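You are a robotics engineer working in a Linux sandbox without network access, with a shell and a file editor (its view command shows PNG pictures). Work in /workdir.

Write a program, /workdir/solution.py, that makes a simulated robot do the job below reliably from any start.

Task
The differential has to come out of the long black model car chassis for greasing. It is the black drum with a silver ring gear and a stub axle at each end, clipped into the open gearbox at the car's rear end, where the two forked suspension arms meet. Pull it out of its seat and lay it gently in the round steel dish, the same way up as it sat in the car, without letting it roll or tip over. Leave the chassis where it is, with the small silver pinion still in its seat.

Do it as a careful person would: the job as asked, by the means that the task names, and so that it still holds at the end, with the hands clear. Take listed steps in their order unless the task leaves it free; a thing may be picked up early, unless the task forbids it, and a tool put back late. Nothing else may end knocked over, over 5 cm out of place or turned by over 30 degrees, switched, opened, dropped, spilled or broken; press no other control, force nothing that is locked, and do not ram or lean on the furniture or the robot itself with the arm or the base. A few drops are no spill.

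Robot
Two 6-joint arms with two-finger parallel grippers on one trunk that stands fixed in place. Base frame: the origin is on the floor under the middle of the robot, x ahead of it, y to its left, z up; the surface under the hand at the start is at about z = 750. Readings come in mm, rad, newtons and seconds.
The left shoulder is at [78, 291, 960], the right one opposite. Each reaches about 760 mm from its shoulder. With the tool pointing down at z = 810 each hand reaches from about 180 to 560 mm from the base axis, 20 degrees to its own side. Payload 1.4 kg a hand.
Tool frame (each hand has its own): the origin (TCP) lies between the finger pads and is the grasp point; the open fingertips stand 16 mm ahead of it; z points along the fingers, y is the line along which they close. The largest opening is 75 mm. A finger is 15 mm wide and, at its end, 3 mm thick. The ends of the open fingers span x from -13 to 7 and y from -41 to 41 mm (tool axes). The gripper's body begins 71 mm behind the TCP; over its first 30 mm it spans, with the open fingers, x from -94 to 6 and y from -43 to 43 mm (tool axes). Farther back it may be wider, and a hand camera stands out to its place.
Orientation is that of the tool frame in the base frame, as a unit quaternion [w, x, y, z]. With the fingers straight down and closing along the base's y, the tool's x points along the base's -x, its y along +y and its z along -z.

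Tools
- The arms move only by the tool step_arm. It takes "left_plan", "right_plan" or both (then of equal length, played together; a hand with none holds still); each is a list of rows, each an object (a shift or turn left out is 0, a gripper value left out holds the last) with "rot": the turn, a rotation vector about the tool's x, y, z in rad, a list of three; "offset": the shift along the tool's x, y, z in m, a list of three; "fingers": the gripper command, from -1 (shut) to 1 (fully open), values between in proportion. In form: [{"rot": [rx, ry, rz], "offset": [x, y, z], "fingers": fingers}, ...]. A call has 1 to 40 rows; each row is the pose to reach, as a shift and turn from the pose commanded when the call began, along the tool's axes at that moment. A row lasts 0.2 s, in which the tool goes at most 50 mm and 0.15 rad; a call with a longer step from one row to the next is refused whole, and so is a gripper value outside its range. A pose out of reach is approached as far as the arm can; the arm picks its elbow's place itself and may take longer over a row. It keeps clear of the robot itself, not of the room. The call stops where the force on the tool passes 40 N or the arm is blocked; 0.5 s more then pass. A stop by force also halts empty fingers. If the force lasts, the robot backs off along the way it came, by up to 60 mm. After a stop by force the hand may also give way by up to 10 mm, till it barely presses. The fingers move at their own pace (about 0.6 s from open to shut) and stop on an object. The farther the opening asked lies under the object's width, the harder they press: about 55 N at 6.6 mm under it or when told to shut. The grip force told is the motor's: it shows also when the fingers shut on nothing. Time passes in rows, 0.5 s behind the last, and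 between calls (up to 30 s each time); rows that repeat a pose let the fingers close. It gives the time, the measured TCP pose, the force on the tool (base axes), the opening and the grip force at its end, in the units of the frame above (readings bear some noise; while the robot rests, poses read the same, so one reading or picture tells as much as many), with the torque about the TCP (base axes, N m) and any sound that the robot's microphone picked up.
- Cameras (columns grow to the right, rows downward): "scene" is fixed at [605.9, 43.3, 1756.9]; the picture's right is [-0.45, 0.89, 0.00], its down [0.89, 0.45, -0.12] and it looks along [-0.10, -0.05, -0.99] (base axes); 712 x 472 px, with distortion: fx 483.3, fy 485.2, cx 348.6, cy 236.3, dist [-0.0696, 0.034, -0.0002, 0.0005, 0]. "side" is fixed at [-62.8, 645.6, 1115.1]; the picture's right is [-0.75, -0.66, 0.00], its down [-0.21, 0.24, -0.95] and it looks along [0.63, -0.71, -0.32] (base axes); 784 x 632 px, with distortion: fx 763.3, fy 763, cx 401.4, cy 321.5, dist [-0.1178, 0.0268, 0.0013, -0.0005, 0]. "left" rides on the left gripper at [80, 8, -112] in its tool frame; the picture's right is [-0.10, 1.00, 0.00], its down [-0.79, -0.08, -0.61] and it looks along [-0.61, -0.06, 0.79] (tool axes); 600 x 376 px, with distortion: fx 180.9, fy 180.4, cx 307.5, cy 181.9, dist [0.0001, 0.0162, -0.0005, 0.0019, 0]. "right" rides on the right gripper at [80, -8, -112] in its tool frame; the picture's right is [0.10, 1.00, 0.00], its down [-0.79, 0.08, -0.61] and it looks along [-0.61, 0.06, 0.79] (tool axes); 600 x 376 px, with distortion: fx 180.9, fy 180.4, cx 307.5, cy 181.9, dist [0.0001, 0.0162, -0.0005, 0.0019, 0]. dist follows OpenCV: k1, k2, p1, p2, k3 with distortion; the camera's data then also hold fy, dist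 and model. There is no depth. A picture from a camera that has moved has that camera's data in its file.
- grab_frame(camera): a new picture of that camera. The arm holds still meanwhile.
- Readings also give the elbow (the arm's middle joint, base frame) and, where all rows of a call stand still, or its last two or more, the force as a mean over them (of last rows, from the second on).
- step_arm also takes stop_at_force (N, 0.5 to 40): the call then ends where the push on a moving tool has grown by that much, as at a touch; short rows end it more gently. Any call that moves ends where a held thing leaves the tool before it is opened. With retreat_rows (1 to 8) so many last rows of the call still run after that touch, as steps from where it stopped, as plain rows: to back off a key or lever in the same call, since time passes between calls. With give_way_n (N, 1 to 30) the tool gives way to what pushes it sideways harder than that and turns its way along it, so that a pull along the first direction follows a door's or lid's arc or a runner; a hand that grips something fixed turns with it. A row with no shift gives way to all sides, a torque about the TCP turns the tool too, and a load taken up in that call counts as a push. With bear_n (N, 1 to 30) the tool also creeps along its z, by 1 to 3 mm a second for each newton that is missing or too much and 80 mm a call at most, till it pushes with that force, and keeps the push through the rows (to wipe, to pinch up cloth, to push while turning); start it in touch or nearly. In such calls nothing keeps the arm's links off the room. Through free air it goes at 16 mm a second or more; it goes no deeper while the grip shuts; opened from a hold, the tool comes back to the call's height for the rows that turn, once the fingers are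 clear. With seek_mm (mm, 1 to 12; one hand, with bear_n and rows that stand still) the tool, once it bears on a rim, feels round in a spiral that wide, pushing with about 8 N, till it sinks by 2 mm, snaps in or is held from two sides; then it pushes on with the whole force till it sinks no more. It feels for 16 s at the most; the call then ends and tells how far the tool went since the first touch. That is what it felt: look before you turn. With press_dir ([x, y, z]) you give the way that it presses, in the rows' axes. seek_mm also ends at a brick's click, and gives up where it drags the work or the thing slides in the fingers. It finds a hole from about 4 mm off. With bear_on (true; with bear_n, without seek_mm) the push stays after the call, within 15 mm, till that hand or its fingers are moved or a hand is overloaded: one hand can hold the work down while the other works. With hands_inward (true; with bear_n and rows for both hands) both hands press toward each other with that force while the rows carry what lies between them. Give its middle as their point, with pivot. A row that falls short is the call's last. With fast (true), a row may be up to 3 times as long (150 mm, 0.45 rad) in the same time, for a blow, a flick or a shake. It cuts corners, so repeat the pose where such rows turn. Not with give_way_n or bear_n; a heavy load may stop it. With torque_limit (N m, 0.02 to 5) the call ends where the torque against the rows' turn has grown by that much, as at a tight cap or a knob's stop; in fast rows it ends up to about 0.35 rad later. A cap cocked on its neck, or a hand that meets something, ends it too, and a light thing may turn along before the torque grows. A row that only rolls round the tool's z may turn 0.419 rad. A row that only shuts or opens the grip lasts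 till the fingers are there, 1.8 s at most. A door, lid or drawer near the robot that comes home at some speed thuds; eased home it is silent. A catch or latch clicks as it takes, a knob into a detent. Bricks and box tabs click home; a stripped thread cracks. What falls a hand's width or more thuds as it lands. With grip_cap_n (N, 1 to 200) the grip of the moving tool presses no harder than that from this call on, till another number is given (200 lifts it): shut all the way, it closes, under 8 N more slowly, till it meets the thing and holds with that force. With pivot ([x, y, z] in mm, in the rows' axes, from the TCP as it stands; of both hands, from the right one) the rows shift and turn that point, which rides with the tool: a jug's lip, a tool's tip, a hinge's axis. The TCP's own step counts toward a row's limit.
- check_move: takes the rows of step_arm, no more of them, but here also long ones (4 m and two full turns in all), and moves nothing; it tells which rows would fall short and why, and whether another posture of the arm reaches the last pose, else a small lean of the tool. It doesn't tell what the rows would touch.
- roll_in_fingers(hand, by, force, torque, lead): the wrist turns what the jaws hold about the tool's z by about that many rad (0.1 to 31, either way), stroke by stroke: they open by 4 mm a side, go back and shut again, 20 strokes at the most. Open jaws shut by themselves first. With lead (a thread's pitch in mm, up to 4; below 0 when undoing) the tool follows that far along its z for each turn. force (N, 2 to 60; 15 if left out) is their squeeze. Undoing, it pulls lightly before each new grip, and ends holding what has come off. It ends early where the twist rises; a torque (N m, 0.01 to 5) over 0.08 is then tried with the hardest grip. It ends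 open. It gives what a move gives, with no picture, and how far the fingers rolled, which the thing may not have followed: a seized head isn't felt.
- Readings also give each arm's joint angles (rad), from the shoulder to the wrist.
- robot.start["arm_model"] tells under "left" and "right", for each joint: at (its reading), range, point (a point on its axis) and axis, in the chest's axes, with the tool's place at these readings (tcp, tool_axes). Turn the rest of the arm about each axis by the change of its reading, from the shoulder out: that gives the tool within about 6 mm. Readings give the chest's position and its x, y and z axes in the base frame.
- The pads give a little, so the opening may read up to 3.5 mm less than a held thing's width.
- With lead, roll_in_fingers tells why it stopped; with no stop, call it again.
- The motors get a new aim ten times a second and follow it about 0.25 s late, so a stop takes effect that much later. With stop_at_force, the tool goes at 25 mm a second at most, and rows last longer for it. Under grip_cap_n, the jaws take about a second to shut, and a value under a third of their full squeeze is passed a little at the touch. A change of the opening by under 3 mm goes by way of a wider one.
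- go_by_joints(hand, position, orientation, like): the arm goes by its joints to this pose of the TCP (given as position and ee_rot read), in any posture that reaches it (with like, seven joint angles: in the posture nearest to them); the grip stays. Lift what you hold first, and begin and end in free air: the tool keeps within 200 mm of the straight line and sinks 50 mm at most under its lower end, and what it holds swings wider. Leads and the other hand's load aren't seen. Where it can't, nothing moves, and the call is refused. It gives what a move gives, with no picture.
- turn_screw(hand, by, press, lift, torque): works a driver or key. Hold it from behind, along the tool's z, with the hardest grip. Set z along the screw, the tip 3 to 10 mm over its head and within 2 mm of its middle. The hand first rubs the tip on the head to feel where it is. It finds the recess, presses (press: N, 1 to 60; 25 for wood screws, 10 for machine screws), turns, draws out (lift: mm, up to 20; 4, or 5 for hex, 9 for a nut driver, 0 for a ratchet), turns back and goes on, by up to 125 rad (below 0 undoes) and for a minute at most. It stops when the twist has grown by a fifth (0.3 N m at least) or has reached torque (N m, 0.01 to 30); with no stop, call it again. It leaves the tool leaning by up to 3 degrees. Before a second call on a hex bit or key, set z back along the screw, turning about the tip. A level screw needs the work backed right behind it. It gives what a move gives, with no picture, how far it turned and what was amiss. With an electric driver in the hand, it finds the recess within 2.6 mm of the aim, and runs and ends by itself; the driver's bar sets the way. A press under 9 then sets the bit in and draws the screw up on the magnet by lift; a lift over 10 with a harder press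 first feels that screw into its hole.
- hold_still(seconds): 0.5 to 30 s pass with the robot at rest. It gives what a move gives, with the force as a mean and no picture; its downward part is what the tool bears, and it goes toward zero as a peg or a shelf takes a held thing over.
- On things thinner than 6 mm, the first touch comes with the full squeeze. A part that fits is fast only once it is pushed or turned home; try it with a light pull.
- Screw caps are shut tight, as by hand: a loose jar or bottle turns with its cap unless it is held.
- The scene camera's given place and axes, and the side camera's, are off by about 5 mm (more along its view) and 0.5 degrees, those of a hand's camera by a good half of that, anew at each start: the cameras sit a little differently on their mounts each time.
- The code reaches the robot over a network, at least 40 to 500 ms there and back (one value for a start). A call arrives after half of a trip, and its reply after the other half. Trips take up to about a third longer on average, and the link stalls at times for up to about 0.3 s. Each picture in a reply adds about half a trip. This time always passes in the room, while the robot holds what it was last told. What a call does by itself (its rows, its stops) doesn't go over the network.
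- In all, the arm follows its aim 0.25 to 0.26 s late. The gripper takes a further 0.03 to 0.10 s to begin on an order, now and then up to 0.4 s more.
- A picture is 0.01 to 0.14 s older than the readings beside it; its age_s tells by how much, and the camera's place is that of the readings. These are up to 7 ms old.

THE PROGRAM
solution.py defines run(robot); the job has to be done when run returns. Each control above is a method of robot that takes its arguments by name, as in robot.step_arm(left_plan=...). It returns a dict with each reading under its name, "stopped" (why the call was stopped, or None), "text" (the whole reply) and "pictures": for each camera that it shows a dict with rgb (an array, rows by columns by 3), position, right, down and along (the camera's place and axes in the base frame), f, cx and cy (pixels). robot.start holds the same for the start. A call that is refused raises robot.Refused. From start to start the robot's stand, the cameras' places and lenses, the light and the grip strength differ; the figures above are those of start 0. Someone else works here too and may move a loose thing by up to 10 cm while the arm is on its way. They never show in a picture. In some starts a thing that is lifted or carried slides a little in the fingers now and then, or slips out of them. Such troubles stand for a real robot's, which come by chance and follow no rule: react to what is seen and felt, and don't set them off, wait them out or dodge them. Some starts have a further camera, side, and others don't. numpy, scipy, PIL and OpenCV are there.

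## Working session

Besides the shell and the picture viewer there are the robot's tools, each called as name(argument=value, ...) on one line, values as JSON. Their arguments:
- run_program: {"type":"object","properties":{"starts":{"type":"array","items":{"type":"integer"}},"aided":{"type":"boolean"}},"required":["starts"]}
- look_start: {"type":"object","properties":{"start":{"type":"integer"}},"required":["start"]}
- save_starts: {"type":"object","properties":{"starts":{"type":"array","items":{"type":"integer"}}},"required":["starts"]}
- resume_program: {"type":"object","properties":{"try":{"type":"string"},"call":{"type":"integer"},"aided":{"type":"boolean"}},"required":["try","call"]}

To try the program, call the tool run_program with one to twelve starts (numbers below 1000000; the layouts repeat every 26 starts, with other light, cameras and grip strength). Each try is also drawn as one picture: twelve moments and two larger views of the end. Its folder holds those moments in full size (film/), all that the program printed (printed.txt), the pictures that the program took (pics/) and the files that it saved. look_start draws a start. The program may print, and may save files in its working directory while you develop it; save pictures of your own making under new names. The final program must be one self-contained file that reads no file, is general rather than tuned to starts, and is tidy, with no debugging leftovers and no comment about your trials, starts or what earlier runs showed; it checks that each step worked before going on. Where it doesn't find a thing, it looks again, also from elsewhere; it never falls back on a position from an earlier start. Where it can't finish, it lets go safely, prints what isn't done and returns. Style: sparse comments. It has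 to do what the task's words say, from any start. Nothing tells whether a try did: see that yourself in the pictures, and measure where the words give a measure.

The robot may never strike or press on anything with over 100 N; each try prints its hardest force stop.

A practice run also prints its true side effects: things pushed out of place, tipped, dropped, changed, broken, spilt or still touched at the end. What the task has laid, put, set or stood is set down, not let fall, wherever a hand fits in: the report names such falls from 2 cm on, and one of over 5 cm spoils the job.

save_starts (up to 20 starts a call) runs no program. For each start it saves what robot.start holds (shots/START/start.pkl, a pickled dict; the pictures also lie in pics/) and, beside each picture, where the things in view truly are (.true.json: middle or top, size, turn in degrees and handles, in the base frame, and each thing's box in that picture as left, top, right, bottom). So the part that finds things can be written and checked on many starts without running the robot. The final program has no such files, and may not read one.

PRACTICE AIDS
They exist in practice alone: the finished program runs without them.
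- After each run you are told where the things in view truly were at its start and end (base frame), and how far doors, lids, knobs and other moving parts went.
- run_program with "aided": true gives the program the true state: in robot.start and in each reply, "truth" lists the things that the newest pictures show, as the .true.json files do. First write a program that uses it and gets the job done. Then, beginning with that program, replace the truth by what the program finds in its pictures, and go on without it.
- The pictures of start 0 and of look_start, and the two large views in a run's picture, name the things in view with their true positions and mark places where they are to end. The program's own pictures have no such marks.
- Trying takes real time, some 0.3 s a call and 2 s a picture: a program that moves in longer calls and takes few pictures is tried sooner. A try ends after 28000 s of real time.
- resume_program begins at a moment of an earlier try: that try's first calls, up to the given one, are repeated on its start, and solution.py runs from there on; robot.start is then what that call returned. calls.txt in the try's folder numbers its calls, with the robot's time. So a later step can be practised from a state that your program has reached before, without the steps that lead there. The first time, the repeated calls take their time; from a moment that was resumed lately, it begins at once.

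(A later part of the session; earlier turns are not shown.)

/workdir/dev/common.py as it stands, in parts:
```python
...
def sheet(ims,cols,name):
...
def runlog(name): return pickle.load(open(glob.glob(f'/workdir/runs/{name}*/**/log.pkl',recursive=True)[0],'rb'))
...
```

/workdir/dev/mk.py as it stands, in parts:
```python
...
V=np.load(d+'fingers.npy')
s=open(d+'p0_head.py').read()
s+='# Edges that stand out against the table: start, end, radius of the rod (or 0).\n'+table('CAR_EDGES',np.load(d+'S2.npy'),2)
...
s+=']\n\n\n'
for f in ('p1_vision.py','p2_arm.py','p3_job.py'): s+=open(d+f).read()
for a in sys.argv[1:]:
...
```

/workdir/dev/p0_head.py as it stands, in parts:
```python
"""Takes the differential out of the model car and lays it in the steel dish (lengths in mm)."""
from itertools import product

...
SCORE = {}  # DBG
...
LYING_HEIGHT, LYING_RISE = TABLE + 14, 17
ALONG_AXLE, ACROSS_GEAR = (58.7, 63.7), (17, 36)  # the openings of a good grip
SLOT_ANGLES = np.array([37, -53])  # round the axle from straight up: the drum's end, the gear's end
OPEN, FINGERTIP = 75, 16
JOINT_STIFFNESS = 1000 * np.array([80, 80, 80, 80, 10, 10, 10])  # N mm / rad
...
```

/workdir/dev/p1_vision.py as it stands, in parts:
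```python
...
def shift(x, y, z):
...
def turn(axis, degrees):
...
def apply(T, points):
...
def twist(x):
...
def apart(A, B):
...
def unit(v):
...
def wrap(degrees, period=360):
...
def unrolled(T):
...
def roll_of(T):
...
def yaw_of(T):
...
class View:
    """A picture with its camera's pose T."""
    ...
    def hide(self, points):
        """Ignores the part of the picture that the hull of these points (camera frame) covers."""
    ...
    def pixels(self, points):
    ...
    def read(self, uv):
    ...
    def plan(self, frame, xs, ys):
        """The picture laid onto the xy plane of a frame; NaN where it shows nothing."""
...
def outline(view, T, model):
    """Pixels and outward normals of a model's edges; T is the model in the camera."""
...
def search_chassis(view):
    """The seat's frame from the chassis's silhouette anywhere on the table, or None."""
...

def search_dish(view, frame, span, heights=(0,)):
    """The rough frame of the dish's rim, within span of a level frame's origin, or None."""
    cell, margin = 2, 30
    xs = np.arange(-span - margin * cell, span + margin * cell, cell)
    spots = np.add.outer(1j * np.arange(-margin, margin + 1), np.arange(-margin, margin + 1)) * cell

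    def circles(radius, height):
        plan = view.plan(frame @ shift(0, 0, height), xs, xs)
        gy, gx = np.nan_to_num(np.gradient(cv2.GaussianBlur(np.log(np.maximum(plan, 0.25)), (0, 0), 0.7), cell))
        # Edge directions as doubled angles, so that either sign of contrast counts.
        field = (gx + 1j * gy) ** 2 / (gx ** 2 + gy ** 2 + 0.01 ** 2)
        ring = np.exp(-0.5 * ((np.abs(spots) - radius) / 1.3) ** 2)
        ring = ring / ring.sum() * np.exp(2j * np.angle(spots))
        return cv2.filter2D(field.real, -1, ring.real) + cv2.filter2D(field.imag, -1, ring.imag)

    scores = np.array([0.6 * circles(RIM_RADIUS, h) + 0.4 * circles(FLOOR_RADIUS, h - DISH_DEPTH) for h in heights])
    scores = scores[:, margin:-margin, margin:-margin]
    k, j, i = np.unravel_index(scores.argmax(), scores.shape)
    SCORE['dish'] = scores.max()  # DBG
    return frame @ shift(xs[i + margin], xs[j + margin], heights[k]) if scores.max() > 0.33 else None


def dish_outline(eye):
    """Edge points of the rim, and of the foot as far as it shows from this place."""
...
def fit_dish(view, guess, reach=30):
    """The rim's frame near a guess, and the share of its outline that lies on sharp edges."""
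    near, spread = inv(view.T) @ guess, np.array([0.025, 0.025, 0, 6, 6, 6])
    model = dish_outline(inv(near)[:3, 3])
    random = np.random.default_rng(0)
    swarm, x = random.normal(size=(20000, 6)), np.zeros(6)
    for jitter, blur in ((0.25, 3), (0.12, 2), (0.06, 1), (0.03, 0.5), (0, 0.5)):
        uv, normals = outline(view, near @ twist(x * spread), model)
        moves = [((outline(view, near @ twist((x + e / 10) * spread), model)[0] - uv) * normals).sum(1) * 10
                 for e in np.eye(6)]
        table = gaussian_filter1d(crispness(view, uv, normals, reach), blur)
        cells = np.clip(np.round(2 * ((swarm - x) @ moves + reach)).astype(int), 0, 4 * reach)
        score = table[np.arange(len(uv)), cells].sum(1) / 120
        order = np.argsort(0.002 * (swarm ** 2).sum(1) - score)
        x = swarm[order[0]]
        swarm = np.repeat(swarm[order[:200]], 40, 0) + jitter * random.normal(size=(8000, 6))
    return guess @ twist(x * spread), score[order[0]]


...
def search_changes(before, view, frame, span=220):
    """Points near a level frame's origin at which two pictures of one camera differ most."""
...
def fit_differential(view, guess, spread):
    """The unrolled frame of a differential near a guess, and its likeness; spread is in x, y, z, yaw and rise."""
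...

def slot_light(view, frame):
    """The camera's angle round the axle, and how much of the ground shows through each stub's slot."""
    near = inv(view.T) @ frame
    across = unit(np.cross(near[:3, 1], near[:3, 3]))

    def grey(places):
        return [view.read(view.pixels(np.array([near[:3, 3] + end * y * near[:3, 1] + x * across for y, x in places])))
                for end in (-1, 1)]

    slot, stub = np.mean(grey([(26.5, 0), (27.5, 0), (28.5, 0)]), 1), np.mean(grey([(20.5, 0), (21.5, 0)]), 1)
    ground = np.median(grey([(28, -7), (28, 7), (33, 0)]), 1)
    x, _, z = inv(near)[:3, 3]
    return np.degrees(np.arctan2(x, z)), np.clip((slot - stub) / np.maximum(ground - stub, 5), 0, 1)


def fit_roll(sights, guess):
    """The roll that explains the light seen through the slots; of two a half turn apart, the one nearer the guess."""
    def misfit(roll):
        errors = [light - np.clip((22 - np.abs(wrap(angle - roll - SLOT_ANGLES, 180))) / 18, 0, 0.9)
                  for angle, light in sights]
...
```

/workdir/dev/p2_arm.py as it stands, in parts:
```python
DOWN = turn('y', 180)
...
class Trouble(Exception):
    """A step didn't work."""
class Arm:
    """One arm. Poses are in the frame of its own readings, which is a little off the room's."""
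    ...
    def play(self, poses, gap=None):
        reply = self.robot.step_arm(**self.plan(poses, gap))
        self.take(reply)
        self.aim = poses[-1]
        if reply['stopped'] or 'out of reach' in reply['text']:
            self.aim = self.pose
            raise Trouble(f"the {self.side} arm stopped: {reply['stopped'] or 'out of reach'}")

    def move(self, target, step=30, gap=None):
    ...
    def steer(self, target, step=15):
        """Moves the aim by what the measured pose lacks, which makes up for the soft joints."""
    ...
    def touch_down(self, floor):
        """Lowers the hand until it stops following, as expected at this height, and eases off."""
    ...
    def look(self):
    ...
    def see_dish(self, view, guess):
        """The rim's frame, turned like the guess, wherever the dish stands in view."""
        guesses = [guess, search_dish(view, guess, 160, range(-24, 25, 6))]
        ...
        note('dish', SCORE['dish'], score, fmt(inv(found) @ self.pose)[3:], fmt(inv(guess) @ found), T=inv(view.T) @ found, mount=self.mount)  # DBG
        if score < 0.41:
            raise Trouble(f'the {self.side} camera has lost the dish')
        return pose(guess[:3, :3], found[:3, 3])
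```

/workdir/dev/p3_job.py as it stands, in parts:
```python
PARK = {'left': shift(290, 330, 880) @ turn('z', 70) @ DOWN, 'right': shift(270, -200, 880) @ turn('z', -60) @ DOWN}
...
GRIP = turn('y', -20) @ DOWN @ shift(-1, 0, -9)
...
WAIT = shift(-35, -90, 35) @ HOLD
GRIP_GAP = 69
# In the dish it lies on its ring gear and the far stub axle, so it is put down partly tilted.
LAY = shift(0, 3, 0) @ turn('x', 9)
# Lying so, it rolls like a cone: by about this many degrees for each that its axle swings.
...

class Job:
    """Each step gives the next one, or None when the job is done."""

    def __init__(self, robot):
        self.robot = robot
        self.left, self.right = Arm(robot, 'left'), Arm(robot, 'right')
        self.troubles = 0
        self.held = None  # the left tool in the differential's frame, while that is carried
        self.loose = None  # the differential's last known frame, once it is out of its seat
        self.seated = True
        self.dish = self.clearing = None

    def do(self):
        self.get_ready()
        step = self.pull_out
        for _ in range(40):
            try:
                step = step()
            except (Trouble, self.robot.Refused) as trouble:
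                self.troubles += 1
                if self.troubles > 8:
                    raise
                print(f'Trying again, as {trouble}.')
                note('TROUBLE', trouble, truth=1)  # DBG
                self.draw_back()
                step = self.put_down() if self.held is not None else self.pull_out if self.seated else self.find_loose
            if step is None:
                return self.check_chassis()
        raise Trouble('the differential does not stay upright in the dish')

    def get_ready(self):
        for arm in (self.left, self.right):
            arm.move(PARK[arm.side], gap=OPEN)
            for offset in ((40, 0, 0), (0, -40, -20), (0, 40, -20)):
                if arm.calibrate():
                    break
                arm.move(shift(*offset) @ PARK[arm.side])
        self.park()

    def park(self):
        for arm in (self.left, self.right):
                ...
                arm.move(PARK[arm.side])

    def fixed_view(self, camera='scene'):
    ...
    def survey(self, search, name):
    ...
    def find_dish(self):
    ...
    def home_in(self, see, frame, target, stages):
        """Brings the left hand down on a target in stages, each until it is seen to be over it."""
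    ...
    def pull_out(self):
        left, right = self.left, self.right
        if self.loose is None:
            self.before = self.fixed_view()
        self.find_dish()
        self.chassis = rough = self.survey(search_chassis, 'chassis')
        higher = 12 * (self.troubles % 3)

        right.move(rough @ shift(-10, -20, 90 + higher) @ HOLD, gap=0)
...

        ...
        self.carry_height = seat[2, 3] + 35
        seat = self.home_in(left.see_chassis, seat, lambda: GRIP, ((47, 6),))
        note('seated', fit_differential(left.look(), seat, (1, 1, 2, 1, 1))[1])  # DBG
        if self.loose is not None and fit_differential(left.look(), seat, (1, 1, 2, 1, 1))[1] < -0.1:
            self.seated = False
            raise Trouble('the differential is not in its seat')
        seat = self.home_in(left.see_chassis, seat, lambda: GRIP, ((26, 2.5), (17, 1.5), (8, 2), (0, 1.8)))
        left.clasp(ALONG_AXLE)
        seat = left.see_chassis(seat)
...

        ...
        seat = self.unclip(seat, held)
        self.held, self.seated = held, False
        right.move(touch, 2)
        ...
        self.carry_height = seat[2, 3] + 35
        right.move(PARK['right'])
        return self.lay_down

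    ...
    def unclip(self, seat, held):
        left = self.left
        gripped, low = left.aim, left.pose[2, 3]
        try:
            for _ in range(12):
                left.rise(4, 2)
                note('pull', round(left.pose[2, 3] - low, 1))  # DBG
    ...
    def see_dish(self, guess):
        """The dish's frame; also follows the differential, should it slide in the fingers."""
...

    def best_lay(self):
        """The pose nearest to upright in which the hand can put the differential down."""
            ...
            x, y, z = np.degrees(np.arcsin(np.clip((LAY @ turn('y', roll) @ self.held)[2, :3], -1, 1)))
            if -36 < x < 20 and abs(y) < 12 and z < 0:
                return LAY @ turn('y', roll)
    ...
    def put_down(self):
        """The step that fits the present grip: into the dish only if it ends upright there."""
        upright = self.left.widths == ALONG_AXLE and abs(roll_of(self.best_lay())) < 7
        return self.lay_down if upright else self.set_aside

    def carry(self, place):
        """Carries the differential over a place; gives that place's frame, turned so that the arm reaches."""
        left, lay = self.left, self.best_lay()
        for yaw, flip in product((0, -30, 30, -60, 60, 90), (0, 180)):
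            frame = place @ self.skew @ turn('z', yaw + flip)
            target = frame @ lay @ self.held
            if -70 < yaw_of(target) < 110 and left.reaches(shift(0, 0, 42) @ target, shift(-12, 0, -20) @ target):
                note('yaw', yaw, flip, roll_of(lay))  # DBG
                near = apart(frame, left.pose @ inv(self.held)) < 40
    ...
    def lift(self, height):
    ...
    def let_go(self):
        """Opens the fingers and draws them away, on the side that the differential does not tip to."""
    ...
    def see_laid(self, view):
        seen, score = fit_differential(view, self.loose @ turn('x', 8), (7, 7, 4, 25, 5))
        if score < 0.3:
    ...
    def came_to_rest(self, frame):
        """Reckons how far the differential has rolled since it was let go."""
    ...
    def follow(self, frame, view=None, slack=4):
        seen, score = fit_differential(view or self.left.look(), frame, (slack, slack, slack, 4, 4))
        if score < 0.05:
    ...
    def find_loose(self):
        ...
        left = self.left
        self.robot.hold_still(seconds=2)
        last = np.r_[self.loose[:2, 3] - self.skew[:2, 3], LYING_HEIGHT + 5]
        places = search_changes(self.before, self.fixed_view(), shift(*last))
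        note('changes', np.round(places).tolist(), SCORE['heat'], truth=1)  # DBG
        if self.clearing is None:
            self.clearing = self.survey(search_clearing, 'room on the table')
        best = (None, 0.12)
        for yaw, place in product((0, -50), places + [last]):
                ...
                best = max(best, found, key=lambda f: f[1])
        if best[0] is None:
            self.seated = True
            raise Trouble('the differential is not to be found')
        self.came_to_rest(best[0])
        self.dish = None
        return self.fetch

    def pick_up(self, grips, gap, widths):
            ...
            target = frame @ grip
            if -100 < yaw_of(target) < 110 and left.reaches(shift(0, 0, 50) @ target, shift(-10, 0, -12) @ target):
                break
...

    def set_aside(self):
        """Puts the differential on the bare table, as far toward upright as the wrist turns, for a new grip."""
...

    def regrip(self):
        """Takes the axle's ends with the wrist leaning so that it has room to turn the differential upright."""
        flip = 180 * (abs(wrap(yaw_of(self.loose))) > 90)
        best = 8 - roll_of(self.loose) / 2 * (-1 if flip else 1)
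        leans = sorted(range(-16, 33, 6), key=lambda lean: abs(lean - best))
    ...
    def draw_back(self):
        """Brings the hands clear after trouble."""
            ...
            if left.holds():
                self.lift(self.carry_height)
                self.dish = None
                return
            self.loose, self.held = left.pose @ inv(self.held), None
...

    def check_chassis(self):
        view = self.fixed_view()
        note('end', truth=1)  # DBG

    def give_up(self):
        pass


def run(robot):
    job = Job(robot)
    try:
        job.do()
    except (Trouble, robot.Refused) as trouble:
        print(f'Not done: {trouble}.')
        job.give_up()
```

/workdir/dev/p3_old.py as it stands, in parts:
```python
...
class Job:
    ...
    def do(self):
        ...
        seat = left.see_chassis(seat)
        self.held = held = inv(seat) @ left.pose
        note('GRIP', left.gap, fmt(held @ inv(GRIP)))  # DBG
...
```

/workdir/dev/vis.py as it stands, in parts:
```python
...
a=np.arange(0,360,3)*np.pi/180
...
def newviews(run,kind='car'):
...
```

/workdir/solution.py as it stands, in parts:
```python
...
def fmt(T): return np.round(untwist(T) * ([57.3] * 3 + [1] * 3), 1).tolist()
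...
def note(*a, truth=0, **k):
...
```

```bash
cd /workdir; for r in 024_start19 024_start22; do echo $r; grep -v " car \| pull \| lower " runs/$r/notes.txt | sed -n '/DROP/,$p' | awk '!/ diff / || $3<0.45' | cut -c1-190; done
```

```text
024_start19
79.5 DROP at 13 of 26 
83.7 !! [] forced drop 
83.7 TROUBLE the left arm stopped: forced drop TRUE [374  88 764] yaw 30 rise 16 roll -69
93.7 changes [[376.0, 87.0, 769.0], [444.0, 33.0, 769.0]] [0.44999998807907104, 0.05299999937415123] TRUE [376  89 764] yaw 28 rise 17 roll -64
93.7 found room on the table {'dish': np.float32(0.78910923), 'car': 0.793027937412262, 'heat': [0.44999998807907104, 0.05299999937415123], 'room': np.float32(75.15039)} [0.0, 0.0, 0.0, 456.
98.3 diff 0.44 [0.9, 9.5, 30.3, -4.3, 0.5, -7.6] rise 17 
98.3 rest [17.5, 5.0, 31.5, 375.3, 80.4, 768.0] rolled -86.94 -88.46 TRUE [376  89 764] yaw 28 rise 17 roll -64
98.3 plan grip [0.0, 0.0, -58.3, 370.7, 87.8, 779.9] 
111.2 diff 0.35 [-0.6, -0.1, -0.3, 1.4, 0.8, 0.7] rise 13 
113.4 diff 0.43 [2.1, 0.2, 0.6, 0.9, 0.3, 1.2] rise 15 
116.3 diff 0.37 [-1.2, 0.1, 0.3, -0.1, -0.1, -1.4] rise 14 
118.8 diff 0.34 [11.5, -0.8, -2.2, -0.6, 1.6, -1.8] rise 26 
126.6 diff 0.37 [10.1, 0.3, 0.7, 1.3, -2.7, -4.1] rise 24 
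136.1 PICK 32.3 [-0.3, -0.3, -0.0, 0.9, -1.6, -2.0] TRUE [375  88 764] yaw 28 rise 17 roll -64
136.1 yaw 0 180 -78.0 
170.3 aside [-0.2, 0.3, -0.1, -0.3, 0.7, 4.3] TRUE [456 250 765] yaw -179 rise 9 roll -54
176.1 diff 0.22 [13.3, -4.0, -11.0, -1.9, -2.2, 1.9] rise 26 
176.1 TROUBLE the differential is not where it was laid TRUE [456 256 764] yaw -179 rise 16 roll -54
187.1 changes [[458.0, 262.0, 769.0], [240.0, 402.0, 769.0], [282.0, 412.0, 769.0]] [0.3400000035762787, 0.1459999978542328, 0.14000000059604645, 0.02500000037252903, 0.010999999940395355] T
191.2 rest [0.8, -21.5, -174.6, 459.0, 253.7, 762.8] rolled -4.08 -81.13 TRUE [456 256 764] yaw -179 rise 16 roll -54
191.2 plan grip [-0.0, -0.0, -85.9, 459.2, 250.9, 774.2] 
216.4 PICK 32.3 [-0.2, 0.4, 0.1, -2.1, 0.5, -0.9] TRUE [458 257 764] yaw -177 rise 16 roll -58
216.4 yaw -30 0 -69.0 
256.3 aside [1.1, -0.6, -0.2, -2.4, -3.8, 1.6] TRUE [464 258 765] yaw -29 rise 13 roll -43
262.0 rest [15.5, -3.6, -26.1, 464.0, 255.6, 766.6] rolled -0.8 -72.94 TRUE [463 256 764] yaw -28 rise 17 roll -46
284.5 ROLL -26.94 TRUE [463 256 764] yaw -28 rise 17 roll -46
284.5 sights [(-61, 0, 3), (-53, 0, 3), (-48, 0, 4), (-40, 0, 5), (-30, 0, 3), (-20, 0, 0), (-9, 0, 0)] 
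284.5 plan grip [12.9, -23.5, -28.5, 456.4, 249.5, 772.8] 
308.0 PICK 61.5 [-0.2, -0.5, -0.0, 1.4, 0.3, 0.4] TRUE [464 255 764] yaw -30 rise 17 roll -46
308.0 found dish {'dish': np.float32(0.6520525), 'car': 0.793027937412262, 'heat': [0.3400000035762787, 0.1459999978542328, 0.14000000059604645, 0.02500000037252903, 0.010999999940395355], '
308.0 yaw 0 0 0.0 
317.9 dish 0.43 0.33 [5.9, -5.7, 72.4] [0.5, -0.1, -0.0, 4.3, 6.2, -6.5] 
317.9 TROUBLE the left camera has lost the dish TRUE [335 198 826] yaw 0 rise 8 roll -24
317.9 found dish {'dish': np.float32(0.35496265), 'car': 0.793027937412262, 'heat': [0.3400000035762787, 0.1459999978542328, 0.14000000059604645, 0.02500000037252903, 0.010999999940395355], 
317.9 yaw 0 0 0.0 
322.2 dish 0.68 0.49 [45.8, -12.4, 67.0] [0.8, 0.5, 0.0, -44.2, 10.7, -7.4] 
325.4 dish 0.41 0.45 [3.2, 3.8, 31.1] [1.0, -0.1, -0.0, 0.3, 0.8, 3.0] 
328.1 dish 0.42 0.45 [4.3, 3.4, 26.1] [1.5, 0.2, 0.0, -0.2, -0.6, -0.2] 
331.1 dish 0.51 0.44 [7.8, 1.2, 23.1] [0.8, -0.5, -0.0, -0.6, -0.8, -1.0] 
333.9 dish 0.43 0.42 [2.3, 1.4, 15.6] [1.5, 0.1, -0.0, -0.2, 0.3, 0.5] 
347.5 dish 0.45 0.4 [1.3, 1.6, 16.0] [1.4, -0.5, -0.0, 0.1, 0.1, -0.8] 
347.5 TROUBLE the left camera has lost the dish TRUE [330 203 770] yaw -1 rise 8 roll -24
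353.1 found dish {'dish': np.float32(0.52105147), 'car': 0.793027937412262, 'heat': [0.3400000035762787, 0.1459999978542328, 0.14000000059604645, 0.02500000037252903, 0.010999999940395355], 
353.1 yaw 0 0 0.0 
356.3 dish 0.43 0.33 [8.1, -15.7, 69.6] [1.1, -1.2, -0.0, -0.0, 15.6, -4.4] 
356.3 TROUBLE the left camera has lost the dish TRUE [336 187 825] yaw 0 rise 8 roll -24
356.3 found dish {'dish': np.float32(0.51316136), 'car': 0.793027937412262, 'heat': [0.3400000035762787, 0.1459999978542328, 0.14000000059604645, 0.02500000037252903, 0.010999999940395355], 
356.3 yaw 0 0 0.0 
360.4 dish 0.42 0.35 [8.8, -17.0, 64.3] [0.2, -1.9, -0.0, -0.4, 15.8, -3.8] 
360.4 TROUBLE the left camera has lost the dish TRUE [335 186 821] yaw 0 rise 8 roll -19
360.4 found dish {'dish': np.float32(0.5172198), 'car': 0.793027937412262, 'heat': [0.3400000035762787, 0.1459999978542328, 0.14000000059604645, 0.02500000037252903, 0.010999999940395355], '
360.4 yaw 0 0 0.0 
364.4 dish 0.41 0.36 [7.2, -17.0, 63.3] [0.0, -1.3, -0.0, -0.0, 16.4, -4.3] 
364.4 TROUBLE the left camera has lost the dish TRUE [335 187 820] yaw 0 rise 8 roll -24
364.4 found dish {'dish': np.float32(0.5161578), 'car': 0.793027937412262, 'heat': [0.3400000035762787, 0.1459999978542328, 0.14000000059604645, 0.02500000037252903, 0.010999999940395355], '
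364.4 yaw 0 0 0.0 
368.5 dish 0.41 0.37 [5.7, -15.2, 63.5] [1.4, -0.1, 0.0, -0.5, 16.0, -4.4] 
368.5 TROUBLE the left camera has lost the dish TRUE [334 187 819] yaw 0 rise 8 roll -19
368.5 found dish {'dish': np.float32(0.5131778), 'car': 0.793027937412262, 'heat': [0.3400000035762787, 0.1459999978542328, 0.14000000059604645, 0.02500000037252903, 0.010999999940395355], '
368.5 yaw 0 0 0.0 
372.6 dish 0.39 0.4 [5.6, -16.2, 63.0] [0.5, -1.2, -0.0, -0.2, 16.9, -4.4] 
024_start22
64.9 DROP at 12 of 25 
68.3 !! [] forced drop 
68.3 TROUBLE the left arm stopped: forced drop TRUE [298 132 765] yaw -88 rise 15 roll -160
77.3 changes [[296.0, 128.0, 769.0], [468.0, 30.0, 769.0]] [0.2809999883174896, 0.06700000166893005] TRUE [293 132 764] yaw -88 rise 16 roll -166
77.3 found room on the table {'dish': np.float32(0.6328654), 'car': 0.7863491773605347, 'heat': [0.2809999883174896, 0.06700000166893005], 'room': np.float32(73.51318)} [0.0, 0.0, 0.0, 462.0
80.5 rest [13.1, -13.0, -89.0, 294.7, 118.3, 771.6] rolled 263.78 -100.03 TRUE [293 132 764] yaw -88 rise 16 roll -166
80.5 plan grip [0.0, -0.0, 0.4, 297.5, 118.3, 783.4] 
93.9 PICK 32.2 [-0.3, -0.2, 0.2, 0.7, 0.6, -1.1] TRUE [293 130 764] yaw -88 rise 16 roll -160
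93.9 yaw 0 0 -90.0 
123.2 aside [-0.3, 0.3, -0.4, -0.4, 0.4, 1.5] TRUE [455 249 764] yaw -2 rise 15 roll -149
128.0 rest [8.2, -0.0, -0.4, 454.8, 244.7, 768.7] rolled -2.35 -94.69 TRUE [453 249 764] yaw 0 rise 16 roll -160
141.5 ROLL -160.69 TRUE [453 249 764] yaw 0 rise 16 roll -160
141.5 sights [(-61, 0, 3), (-54, 2, 3), (-47, 0, 24), (-39, 1, 75), (-30, 0, 52), (-19, 0, 0)] 
141.5 plan grip [16.0, -31.8, -4.8, 448.5, 241.7, 775.5] 
156.9 PICK 61.2 [-0.0, -0.8, 0.5, 2.4, 0.6, 1.5] TRUE [454 249 764] yaw 0 rise 16 roll -160
156.9 yaw 0 0 -111.0 
161.6 !! [] stopped in row 7 (left hand): the held thing left the tool; the commanded pose is now the measured one 
161.6 TROUBLE the left arm stopped: stopped in row 7 (left hand): the held thing left the tool; the commanded pose is now the measured one TRUE [453 234 764] yaw -2 rise 16 roll -142
171.4 changes [[462.0, 226.0, 769.0]] [0.35600000619888306] TRUE [453 234 764] yaw -2 rise 16 roll -142
174.5 rest [14.4, -0.6, -4.6, 457.8, 227.9, 768.2] rolled 7.61 -117.79 TRUE [453 234 764] yaw -2 rise 16 roll -142
174.5 plan grip [0.0, -0.0, 85.3, 458.0, 230.7, 779.7] 
193.7 PICK 32.4 [-0.2, 0.1, -0.1, -0.2, -0.4, -2.3] TRUE [455 233 764] yaw -2 rise 16 roll -142
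193.7 yaw 0 0 -108.0 
215.0 aside [-0.3, 0.1, -0.1, -0.8, -0.2, 3.0] TRUE [455 251 764] yaw -1 rise 14 roll -136
219.9 rest [9.1, -0.1, -0.9, 456.0, 246.0, 769.5] rolled -1.57 -112.03 TRUE [454 250 764] yaw 0 rise 16 roll -143
233.8 ROLL -143.03 TRUE [454 250 764] yaw 0 rise 16 roll -143
233.8 sights [(-61, 0, 3), (-53, 0, 2), (-47, 0, 0), (-39, 1, 0), (-30, 0, 46), (-19, 0, 76)] 
233.8 plan grip [15.0, -31.9, -4.8, 449.9, 242.9, 775.5] 
247.5 PICK 61.4 [0.4, -1.0, 0.4, 4.2, 0.8, 2.2] TRUE [458 249 764] yaw 0 rise 17 roll -143
247.5 yaw 0 0 -93.0 
272.1 aside [-0.1, 0.1, -0.2, -1.4, 0.6, 4.6] TRUE [453 252 765] yaw 0 rise 9 roll -94
277.0 rest [12.9, -0.4, -3.5, 455.7, 243.9, 766.2] rolled 6.43 -89.18 TRUE [455 248 764] yaw -1 rise 16 roll -90
290.6 !! ['left hand out of reach, approached as far as the arm can: row 3 (row 3: joint 4 at its end (1 is at the shoulder); short by 4.0 mm and 0.052 rad)'] None 
290.6 TROUBLE the left arm stopped: out of reach TRUE [455 248 764] yaw -1 rise 16 roll -90
293.1 !! ['left hand out of reach, approached as far as the arm can: row 2 (row 2: joint 4 at its end (1 is at the shoulder); short by 8.0 mm and 0.0 rad)'] None 
```

```bash
cd /workdir/dev; cat > t.py <<'E'
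from vis import *
ims=[]
for run in ('024_start19','024_start22'):
    L=runlog(run); buf=[]
    for e in L:
        if e['kind']=='grab_frame': last=e
        if e['kind']=='note' and e['a'][0]=='diff': buf.append((last,e))
        if e['kind']=='note' and e['a'][0]=='sights':
            n=len(e['a'][1]); row=[]
            for g,f in buf[-n:]:
                v=View(g['reply']['pictures']['left']); T=f['T']
                across=unit(np.cross(T[:3,1],T[:3,3]))
                Y,X=np.meshgrid(np.arange(-36,36,.33),np.arange(-19,19,.33))
                P=T[:3,3]+Y[...,None]*T[:3,1]+X[...,None]*across
                g=v.read(v.pixels(P))/v.white
                row.append((255*np.clip(np.nan_to_num(g),0,1)**.6).astype(np.uint8))
            row+= [row[0]*0]*(7-n)
            ims+=row
sheet(ims,7,'/tmp/a.png')
for e in L[-4:]:
    if e['kind']=='step_arm': print(e['reply']['text'][:700])
E
python3 t.py
```

```text
clock: 292.1
left_position: [491.8, 227.1, 809.0]
left_ee_rot: [-0.052, 0.004, 0.989, 0.136]
left_ft_force: [-13.2, 3.1, -2.0]
left_mean force: [-13.16, 3.4, -1.76]
left_ft_torque: [-0.15, -0.61, -0.02]
left_finger_gap: 74.9
left_grip_force: 0.1
left_joint angles: [0.234, 1.211, 0.0, 0.665, 1.433, 1.812, 0.248]
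left_elbow: [320.0, 238.0, 1053.1]
right_position: [269.9, -198.4, 881.0]
right_ee_rot: [0.0, 0.5, 0.866, 0.004]
right_ft_force: [0.0, -0.6, 0.4]
right_mean force: [-0.15, -0.01, 0.05]
right_ft_torque: [0.02, 0.0, 0.01]
right_finger_gap: 0.0
right_grip_force: 38.4
right_joint angles: [0.264, -0.042, 0.0, 2.272, 0.906, 1.566, 1.311]
right_elbow: [68.0, -298.1, 1224.1]
left joints allow
clock: 293.1
left_position: [494.8, 226.3, 811.3]
left_ee_rot: [-0.046, 0.003, 0.99, 0.135]
left_ft_force: [-8.7, 2.9, -1.7]
left_ft_torque: [-0.15, -0.73, -0.04]
left_finger_gap: 74.9
left_grip_force: 0.2
left_joint angles: [0.234, 1.21, 0.0, 0.654, 1.433, 1.812, 0.248]
left_elbow: [320.0, 238.0, 1053.1]
left hand out of reach, approached as far as the arm can: row 2 (row 2: joint 4 at its end (1 is at the shoulder); short by 8.0 mm and 0.0 rad)
right_position: [269.9, -198.4, 881.0]
right_ee_rot: [0.0, 0.5, 0.866, 0.004]
right_ft_force: [0.7, -0.4, -0.3]
right_ft_torque: [-0.02, 0.0, 0.0]
right_finger_gap: 0.0
right_grip_force: 38.2
right_joint angles: [0.264, -0.042, 0.0, 2.272, 0.906, 1.
```

View /tmp/a.png

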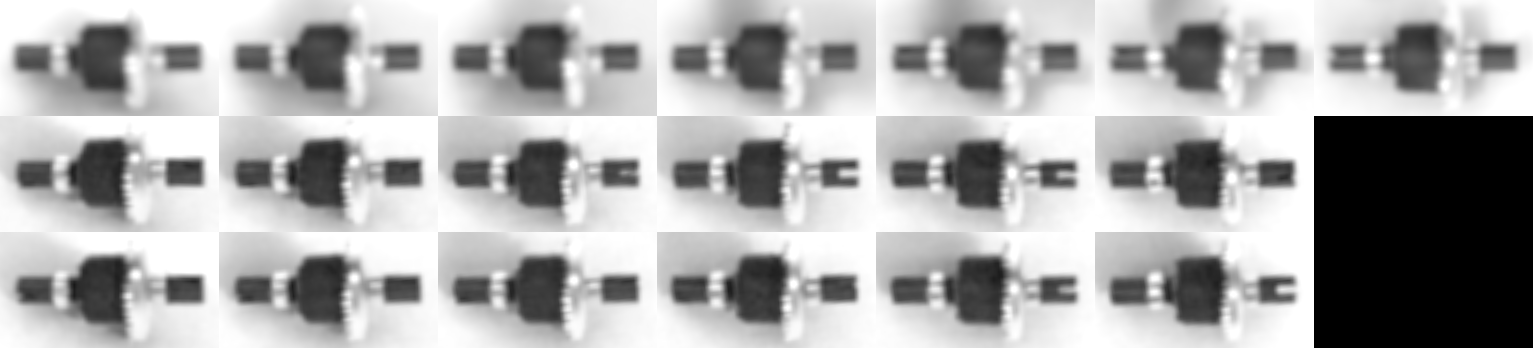

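```bash
cd /workdir; for r in runs/01[456]* runs/02[12]*; do echo $r $(grep " dish " $r/notes.txt | grep -v found | awk '{printf "%s ", $4}'); done | cut -c1-110; grep -h TROUBLE runs/023*/notes.txt; grep -h "changes" runs/023*/notes.txt | sed 's/.*TRUE/TRUE/'
```

```text
runs/014_start1 0.49 0.4 0.42 0.43 0.4 0.61
runs/014_start2
runs/014_start3 0.56 0.57 0.45 0.45 0.44 0.76
runs/014_start4
runs/015_start10 0.54 0.36 0.37 0.38 0.41 0.4 0.42 0.45 0.62
runs/015_start11 0.59 0.58 0.58 0.5 0.53 0.49 0.76
runs/015_start12
runs/015_start5 0.7 0.57 0.52 0.56 0.48 0.74
runs/015_start6 0.55 0.5 0.41 0.48 0.46 0.72
runs/015_start7 0.56 0.47 0.46 0.45 0.47 0.71
runs/015_start8 0.54 0.46 0.42 0.42 0.43 0.4 0.6
runs/015_start9 0.59 0.5 0.44 0.41
runs/016_start12
runs/016_start13 0.46 0.47 0.51 0.62 0.64 0.66
runs/016_start14
runs/016_start15 0.45 0.46 0.47 0.55 0.57 0.58 0.59 0.66
runs/016_start16 0.47 0.49 0.51 0.61 0.63 0.64
runs/016_start17 0.43 0.42 0.42 0.51 0.53 0.59
runs/016_start18 0.49 0.47 0.56 0.6 0.59 0.66
runs/016_start19
runs/016_start20 0.51 0.51 0.52 0.58 0.62 0.61 0.72
runs/016_start7 0.49 0.5 0.58 0.66 0.67 0.71
runs/021_start12 0.49 0.45 0.52 0.57 0.6 0.6
runs/021_start19
runs/021_start4 0.62 0.44 0.54 0.59 0.62 0.63
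runs/022_start19 0.61 0.55 0.5 0.54 0.58 0.72
89.1 TROUBLE the left arm stopped: forced drop TRUE [392 100 764] yaw -8 rise 16 roll 17
68.7 TROUBLE the left arm stopped: forced drop TRUE [368  77 777] yaw 130 rise 31 roll -110
86.6 TROUBLE the left arm stopped: forced drop TRUE [385 104 764] yaw -1 rise 16 roll 0
TRUE [392 100 764] yaw -8 rise 16 roll 17
TRUE [377 111 764] yaw 99 rise 17 roll -17
TRUE [385 104 764] yaw -1 rise 16 roll 0
```

```bash
cd /workdir/dev; cat > t.py <<'E'
from vis import *
import glob,os
rng=np.random.default_rng(1)
for run in ['016_start13','016_start17','016_start18','021_start12','021_start4','022_start19','024_start19']:
    out=[]
    for _,cam,v,T in newviews(run,'dish')[:9]:
        v.hide(apply(inv(View(v.lens).T)@View(v.lens).T,np.array([[0,0,1e3]]*3)))
        G=v.T@T
        def sc(G):
            F,s=fit_dish(v,G); near=inv(v.T)@F; m=dish_outline(inv(near)[:3,3]); uv,n=outline(v,near,m)
            vis=(~np.isnan(v.read(uv))).sum()
            return s,s*120/max(vis,60)
        a=sc(G); f=[sc(G@shift(45*np.cos(t),45*np.sin(t),0)) for t in rng.uniform(0,6.3,3)]
        out.append('%.2f/%.2f(%.2f/%.2f)'%(*a,*np.max(f,0)))
    print(run,' '.join(out))
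E
time python3 t.py
```

```text
016_start13 0.56/0.46(0.32/0.26) 0.51/0.44(0.23/0.20) 0.58/0.53(0.29/0.25) 0.65/0.58(0.35/0.32) 0.65/0.59(0.29/0.24) 0.66/0.55(0.24/0.21)
016_start17 0.51/0.44(0.23/0.20) 0.48/0.42(0.25/0.22) 0.51/0.47(0.24/0.21) 0.54/0.50(0.30/0.28) 0.56/0.51(0.29/0.22) 0.59/0.50(0.23/0.19)
016_start18 0.62/0.50(0.31/0.24) 0.55/0.48(0.32/0.27) 0.61/0.55(0.29/0.24) 0.62/0.57(0.24/0.21) 0.62/0.56(0.29/0.24) 0.66/0.55(0.26/0.22)
021_start12 0.57/0.47(0.30/0.24) 0.55/0.47(0.27/0.24) 0.55/0.51(0.35/0.31) 0.58/0.54(0.32/0.27) 0.61/0.57(0.26/0.22) 0.59/0.50(0.29/0.25)
021_start4 0.56/0.56(0.24/0.24) 0.53/0.45(0.33/0.27) 0.60/0.55(0.27/0.23) 0.62/0.57(0.25/0.22) 0.64/0.59(0.30/0.25) 0.64/0.53(0.30/0.25)
022_start19 0.66/0.51(0.31/0.23) 0.63/0.47(0.39/0.29) 0.59/0.46(0.38/0.29) 0.61/0.49(0.39/0.32) 0.61/0.50(0.36/0.27) 0.72/0.55(0.26/0.19)
024_start19 0.45/0.48(0.19/0.20) 0.52/0.52(0.22/0.23) 0.45/0.56(0.17/0.21) 0.44/0.56(0.15/0.15) 0.44/0.54(0.16/0.19) 0.43/0.55(0.15/0.16) 0.40/0.52(0.17/0.20) 0.46/0.49(0.16/0.17) 0.41/0.44(0.19/0.22)
real	0m21.228s
user	0m34.062s
sys	0m0.561s
```

```bash
cd /workdir/dev; cat > t.py <<'E'
from vis import *
ims=[]
for run in ('021_start12','021_start4','022_start19','023_start21','023_start23','024_start22'):
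    L=runlog(run)
    sc=[e for e in L if e['kind']=='grab_frame' and e['args']['camera']=='scene']
    for e in (sc[0],sc[-1]):
        v=View(e['reply']['pictures']['scene']); F=search_chassis(v)
        xs=np.arange(-60,60,.5); p=v.plan(F,xs,xs)
        ims.append((255*np.clip(np.nan_to_num(p),0,1)**.7).astype(np.uint8).T[::-1,::-1])
        print(run,np.nanmax(v.plan(F,np.arange(18,36),np.arange(-8,9))).round(2),np.nanmax(v.plan(F,np.arange(50,68),np.arange(-8,9))).round(2))
sheet(ims,6,'/tmp/a.png')
E
python3 t.py
```

```text
021_start12 0.87 0.08
021_start12 1.07 0.06
021_start4 0.92 0.1
021_start4 0.9 0.09
022_start19 0.72 0.08
022_start19 0.8 0.09
023_start21 0.64 0.1
023_start21 0.84 0.08
023_start23 0.78 0.09
023_start23 0.89 0.09
024_start22 0.52 0.09
024_start22 0.74 0.09
```

View /tmp/a.png

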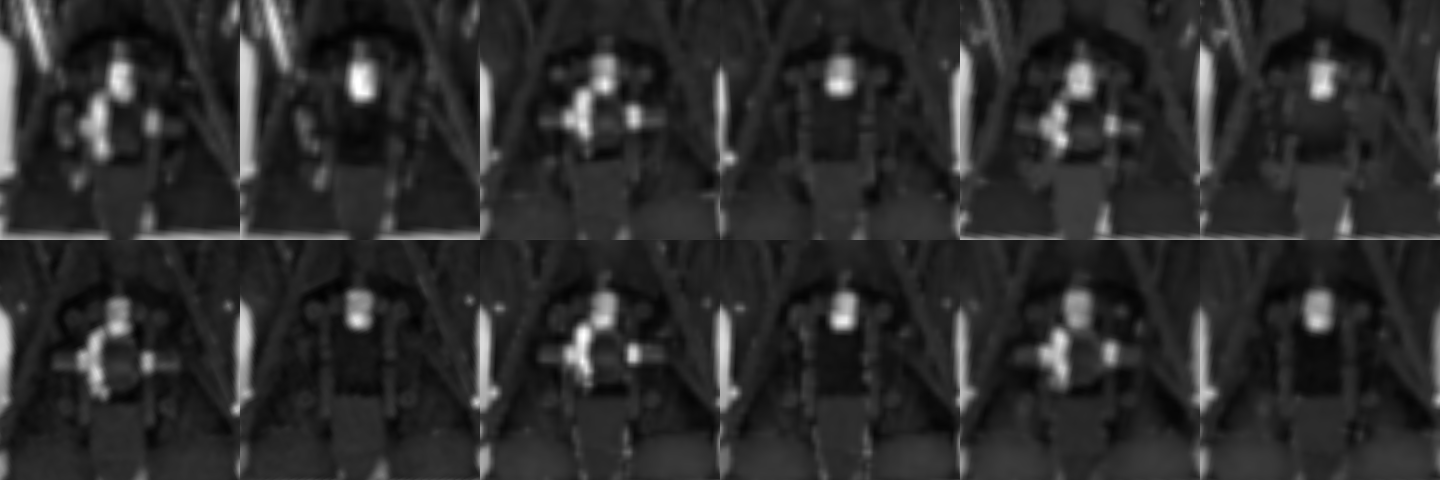

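```bash
cd /workdir/dev; python3 - <<'E'
def rep(s,a,b):
    assert s.count(a)==1,(s.count(a),a)
    return s.replace(a,b)
s=open('p0_head.py').read()
s=rep(s,"SLOT_ANGLES = np.array([37, -53])  # round the axle from straight up: the drum's end, the gear's end\n","SLOT_ANGLE = -55  # of the slot in the stub beside the gear, round the axle from straight up\nGEAR, PINION = (-4, 9), (24, 0)  # where they gleam in the gearbox\n")
s=rep(s,"from itertools import product","from contextlib import suppress\nfrom itertools import product")
open('p0_head.py','w').write(s)

s=open('p1_vision.py').read()
s=rep(s,"    return guess @ twist(x * spread), score[order[0]]\n","    return guess @ twist(x * spread), score[order[0]] * 120 / max(np.isfinite(view.read(uv)).sum(), 80)\n")
s=rep(s,'and the share of its outline that','and the share of its visible outline that')
a=s.index('def slot_light')
s=s[:a]+'''def slot_light(view, frame):
    """The camera's angle round the axle, and how much of the table shows through the stub's slot."""
    near = inv(view.T) @ frame
    across = unit(np.cross(near[:3, 1], near[:3, 3]))
    slot, stub, table = [view.read(view.pixels(np.array([near[:3, 3] + y * near[:3, 1] + x * across for y, x in places])))
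                         for places in ([(26.5, 0), (27.5, 0), (28.5, 0)], [(20.5, 0), (21.5, 0)], [(28, -7), (28, 7), (33, 0)])]
    x, _, z = inv(near)[:3, 3]
    return np.degrees(np.arctan2(x, z)), (slot.mean() - stub.mean()) / np.maximum(np.median(table) - stub.mean(), 5)


def fit_roll(sights, guess):
    """The likeliest roll, and whether the slot showed; of two rolls a half turn apart, the one nearer the guess."""
    angles, lights = np.transpose(sights)
    rolls = guess + np.arange(-150, 151)
    expected = np.clip(1 - np.abs(wrap(angles - rolls[:, None] - SLOT_ANGLE, 180)) / 15, 0, 0.8)
    misfit = np.nansum((np.clip(lights, 0, 1) - expected) ** 2, 1)
    odds = np.exp((misfit.min() - misfit) / 0.05 - 0.5 * ((rolls - guess) / 45) ** 2)
    return wrap(rolls[gaussian_filter1d(odds, 15).argmax()]), (lights > 0.35).any()
'''
s=rep(s,'''def search_dish(''','''def gleams(view, seat, place):
    """Whether something silver shows at this place of the black chassis."""
    return (view.plan(seat @ shift(*place, 0), np.arange(-6, 7), np.arange(-6, 7)) > 0.3).any()


def search_dish(''')
open('p1_vision.py','w').write(s)

s=open('p2_arm.py').read()
s=rep(s,'''        self.aim = poses[-1]
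        if reply['stopped'] or 'out of reach' in reply['text']:
            self.aim = self.pose
            raise Trouble(f"the {self.side} arm stopped: {reply['stopped'] or 'out of reach'}")
''','''        self.aim = self.pose if reply['stopped'] or 'out of reach' in reply['text'] else poses[-1]
        if reply['stopped']:
            raise Trouble(f"the {self.side} arm {reply['stopped']}")
''')
s=rep(s,"if score < 0.41:","if score < 0.35:")
open('p2_arm.py','w').write(s)

s=open('p3_job.py').read()
a=s.index('class Job:'); b=s.index('    def get_ready')
s=s[:a]+'''class Job:
    """Each step gives the next one, or None when the job is done."""

    def __init__(self, robot):
        self.robot = robot
        self.left, self.right = Arm(robot, 'left'), Arm(robot, 'right')
        self.troubles = 0
        self.held = None  # the left tool in the differential's frame, while that is carried
        self.loose = None  # the differential's last known frame, once it has been pulled at
        self.roll_known = True

    def do(self):
        self.get_ready()
        step = self.pull_out
        for _ in range(40):
            try:
                step = step()
            except (Trouble, self.robot.Refused) as trouble:
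                self.troubles += 1
                if self.troubles > 8:
                    raise
                print(f'Trying again, as {trouble}.')
                note('TROUBLE', trouble, truth=1)  # DBG
                step = self.recover
            if step is None:
                return
        raise Trouble('the differential does not come to lie upright')

    def recover(self):
        self.draw_back()
        if self.held is None:
            return self.pull_out if self.loose is None else self.find_loose
        self.carry(self.clearing, self.best_lay(TABLE_LEANS))
        self.find_dish()
        return self.put_down()

'''+s[b:]
s=rep(s,'''        if self.loose is None:
            self.before = self.fixed_view()
        self.find_dish()
        self.chassis = rough = self.survey(search_chassis, 'chassis')
''','''        if self.loose is None:
            self.before = self.fixed_view()
        self.find_dish()
        self.clearing = self.survey(search_clearing, 'room on the table')
        self.chassis = rough = self.survey(search_chassis, 'chassis')
''')
s=rep(s,'''        seat = self.home_in(left.see_chassis, seat, lambda: GRIP, ((47, 6),))
        note('seated', fit_differential(left.look(), seat, (1, 1, 2, 1, 1))[1])  # DBG
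        if self.loose is not None and fit_differential(left.look(), seat, (1, 1, 2, 1, 1))[1] < -0.1:
            self.seated = False
            raise Trouble('the differential is not in its seat')
        seat = self.home_in(left.see_chassis, seat, lambda: GRIP, ((26, 2.5), (17, 1.5), (8, 2), (0, 1.8)))
''','''        seat = self.home_in(left.see_chassis, seat, lambda: GRIP, ((47, 6), (26, 2.5), (17, 1.5), (8, 2), (0, 1.8)))
''')
s=rep(s,"self.held, self.seated = held, False","self.held = held")
s=rep(s,"        right.move(PARK['right'])\n        return self.lay_down","        right.move(PARK['right'])\n        return self.put_down()")
s=rep(s,"GRIP_GAP = 69\n","GRIP_GAP = 69\nDISH_LEANS, TABLE_LEANS = (4, 36), (-20, 36)  # how far the hand may lean back as it puts the differential down\n")
s=rep(s,'''    def best_lay(self):''','''    def best_lay(self, leans):''')
s=rep(s,"if -36 < x < 20 and","if leans[0] < -x < leans[1] and")
s=rep(s,'''        upright = self.left.widths == ALONG_AXLE and abs(roll_of(self.best_lay())) < 7
        return self.lay_down if upright else self.set_aside

    def carry(self, place):''','''        sure = self.roll_known and self.left.widths == ALONG_AXLE
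        return self.lay_down if sure and abs(roll_of(self.best_lay(DISH_LEANS))) < 7 else self.set_aside

    def carry(self, place, lay):''')
s=rep(s,'''        left, lay = self.left, self.best_lay()
        for yaw, flip in product((0, -30, 30, -60, 60, 90), (0, 180)):
            frame = place @ self.skew @ turn('z', yaw + flip)''','''        left = self.left
        for yaw in (0, -30, 30, 180, 150, 210, -60, 60, 120, 240):
            frame = place @ self.skew @ turn('z', yaw)''')
s=rep(s,"if -70 < yaw_of(target) < 110 and","if abs(yaw_of(target)) < 105 and")
s=rep(s,"if -100 < yaw_of(target) < 110 and","if abs(yaw_of(target)) < 105 and")
s=rep(s,"note('yaw', yaw, flip,","note('yaw', yaw,")
s=rep(s,"(7, 7, 4, 25, 5))","(8, 8, 5, 25, 2))")
s=rep(s,'''        left = self.left
        if self.dish is None:
            self.find_dish()
        dish, lay = self.see_dish(self.carry(self.dish)), self.best_lay()
''','''        left, lay = self.left, self.best_lay(DISH_LEANS)
        dish = self.see_dish(self.carry(self.dish, lay))
''')
s=rep(s,"        self.park()\n        return None\n","        self.park()\n        return self.check_chassis\n")
s=rep(s,"(slack, slack, slack, 4, 4))","(slack, slack, slack, 4, 0.7))")
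s=rep(s,'''        self.robot.hold_still(seconds=2)
        last = np.r_[self.loose[:2, 3] - self.skew[:2, 3], LYING_HEIGHT + 5]
        places = search_changes(self.before, self.fixed_view(), shift(*last))
        note('changes', np.round(places).tolist(), SCORE['heat'], truth=1)  # DBG
        if self.clearing is None:
            self.clearing = self.survey(search_clearing, 'room on the table')
''','''        self.robot.hold_still(seconds=2)
        view, last = self.fixed_view(), np.r_[self.loose[:2, 3] - self.skew[:2, 3], LYING_HEIGHT + 5]
        places = search_changes(self.before, view, shift(*last))
        note('changes', np.round(places).tolist(), SCORE['heat'], truth=1)  # DBG
        self.find_dish()
''')
s=rep(s,'''        if best[0] is None:
            self.seated = True
            raise Trouble('the differential is not to be found')
        self.came_to_rest(best[0])
        self.dish = None
        return self.fetch
''','''        seat = shift(*self.skew[:3, 3]) @ self.chassis
        if best[0] is not None and apart(best[0], seat) > 10:
            self.came_to_rest(best[0])
            self.roll_known = False
            return self.fetch
        if not gleams(view, self.chassis, GEAR):
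            raise Trouble('the differential is not to be found')
        self.draw_back()
        return self.pull_out
''')
a=s.index('    def set_aside'); b=s.index('    def regrip')
s=s[:a]+'''    def put_on_table(self):
        left, lay = self.left, self.best_lay(TABLE_LEANS)
        target = self.carry(self.clearing, lay) @ lay @ self.held
        for _ in range(2):
            left.steer(shift(0, 0, 14) @ target, 6)
        left.touch_down(target[2, 3])
        note('aside', fmt(inv(target) @ left.pose), truth=1)  # DBG
        self.let_go()

    def set_aside(self):
        """Puts the differential on the bare table, as far toward upright as the wrist turns, and reads its roll."""
        self.put_on_table()
        left, sights = self.left, []
        above = shift(*self.loose[:3, 3]) @ turn('z', wrap(yaw_of(self.loose), 180)) @ shift(0, 0, 44)
        left.move(above @ DOWN, gap=OPEN)
        self.see_laid(left.look())
        for lean in (-15, -5, 6, 16, 25, 34):
            left.move(above @ shift(6 - lean, 0, 0) @ turn('y', -lean) @ DOWN, 20)
            view = left.look()
            sights.append(slot_light(view, self.follow(self.loose, view, 6)))
        roll, seen = fit_roll(sights, roll_of(self.loose))
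        if seen or not self.roll_known:
            self.loose, self.roll_known = unrolled(self.loose) @ turn('y', roll), seen
        note('ROLL', roll, seen, truth=1)  # DBG
        note('sights', [(round(a), round(100 * np.nan_to_num(l, nan=-1))) for a, l in sights])  # DBG
        return self.regrip

'''+s[b:]
s=rep(s,"best = 8 - roll_of(self.loose) / 2 * (-1 if flip else 1)","best = 20 - roll_of(self.loose) * (-1 if flip else 1)")
s=rep(s,'''                self.lift(self.carry_height)
                self.dish = None
                return''','''                return self.lift(self.carry_height)''')
a=s.index('    def check_chassis')
s=s[:a]+'''    def check_chassis(self):
        view = self.fixed_view()
        seat = search_chassis(view)
        note('end', seat is not None and (apart(seat, self.chassis), gleams(view, seat, PINION), gleams(view, seat, GEAR), gleams(self.before, self.chassis, GEAR)), truth=1)  # DBG
        if seat is None or apart(seat, self.chassis) > 30:
            print('Not done: the chassis is not seen where it was.')
        elif not gleams(view, seat, PINION):
            print('Not done: the pinion is not seen in its seat.')
        else:
            print('The differential lies in the dish.')

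    def give_up(self):
        """Puts down what is held and brings the hands clear."""
        with suppress(Trouble, self.robot.Refused):
            self.draw_back()
            if self.held is not None:
                self.put_on_table()
                self.park()


def run(robot):
    job = Job(robot)
    try:
        job.do()
    except (Trouble, robot.Refused) as trouble:
        print(f'Not done: the differential is not laid in the dish, as {trouble}.')
        job.give_up()
'''
open('p3_job.py','w').write(s)
E
python3 mk.py "DROPS=[0.55,0.4,0.7,0.9]"; python3 -m pyflakes /workdir/solution.py 2>&1 | head
```

```text
python3.13: No module named pyflakes
```

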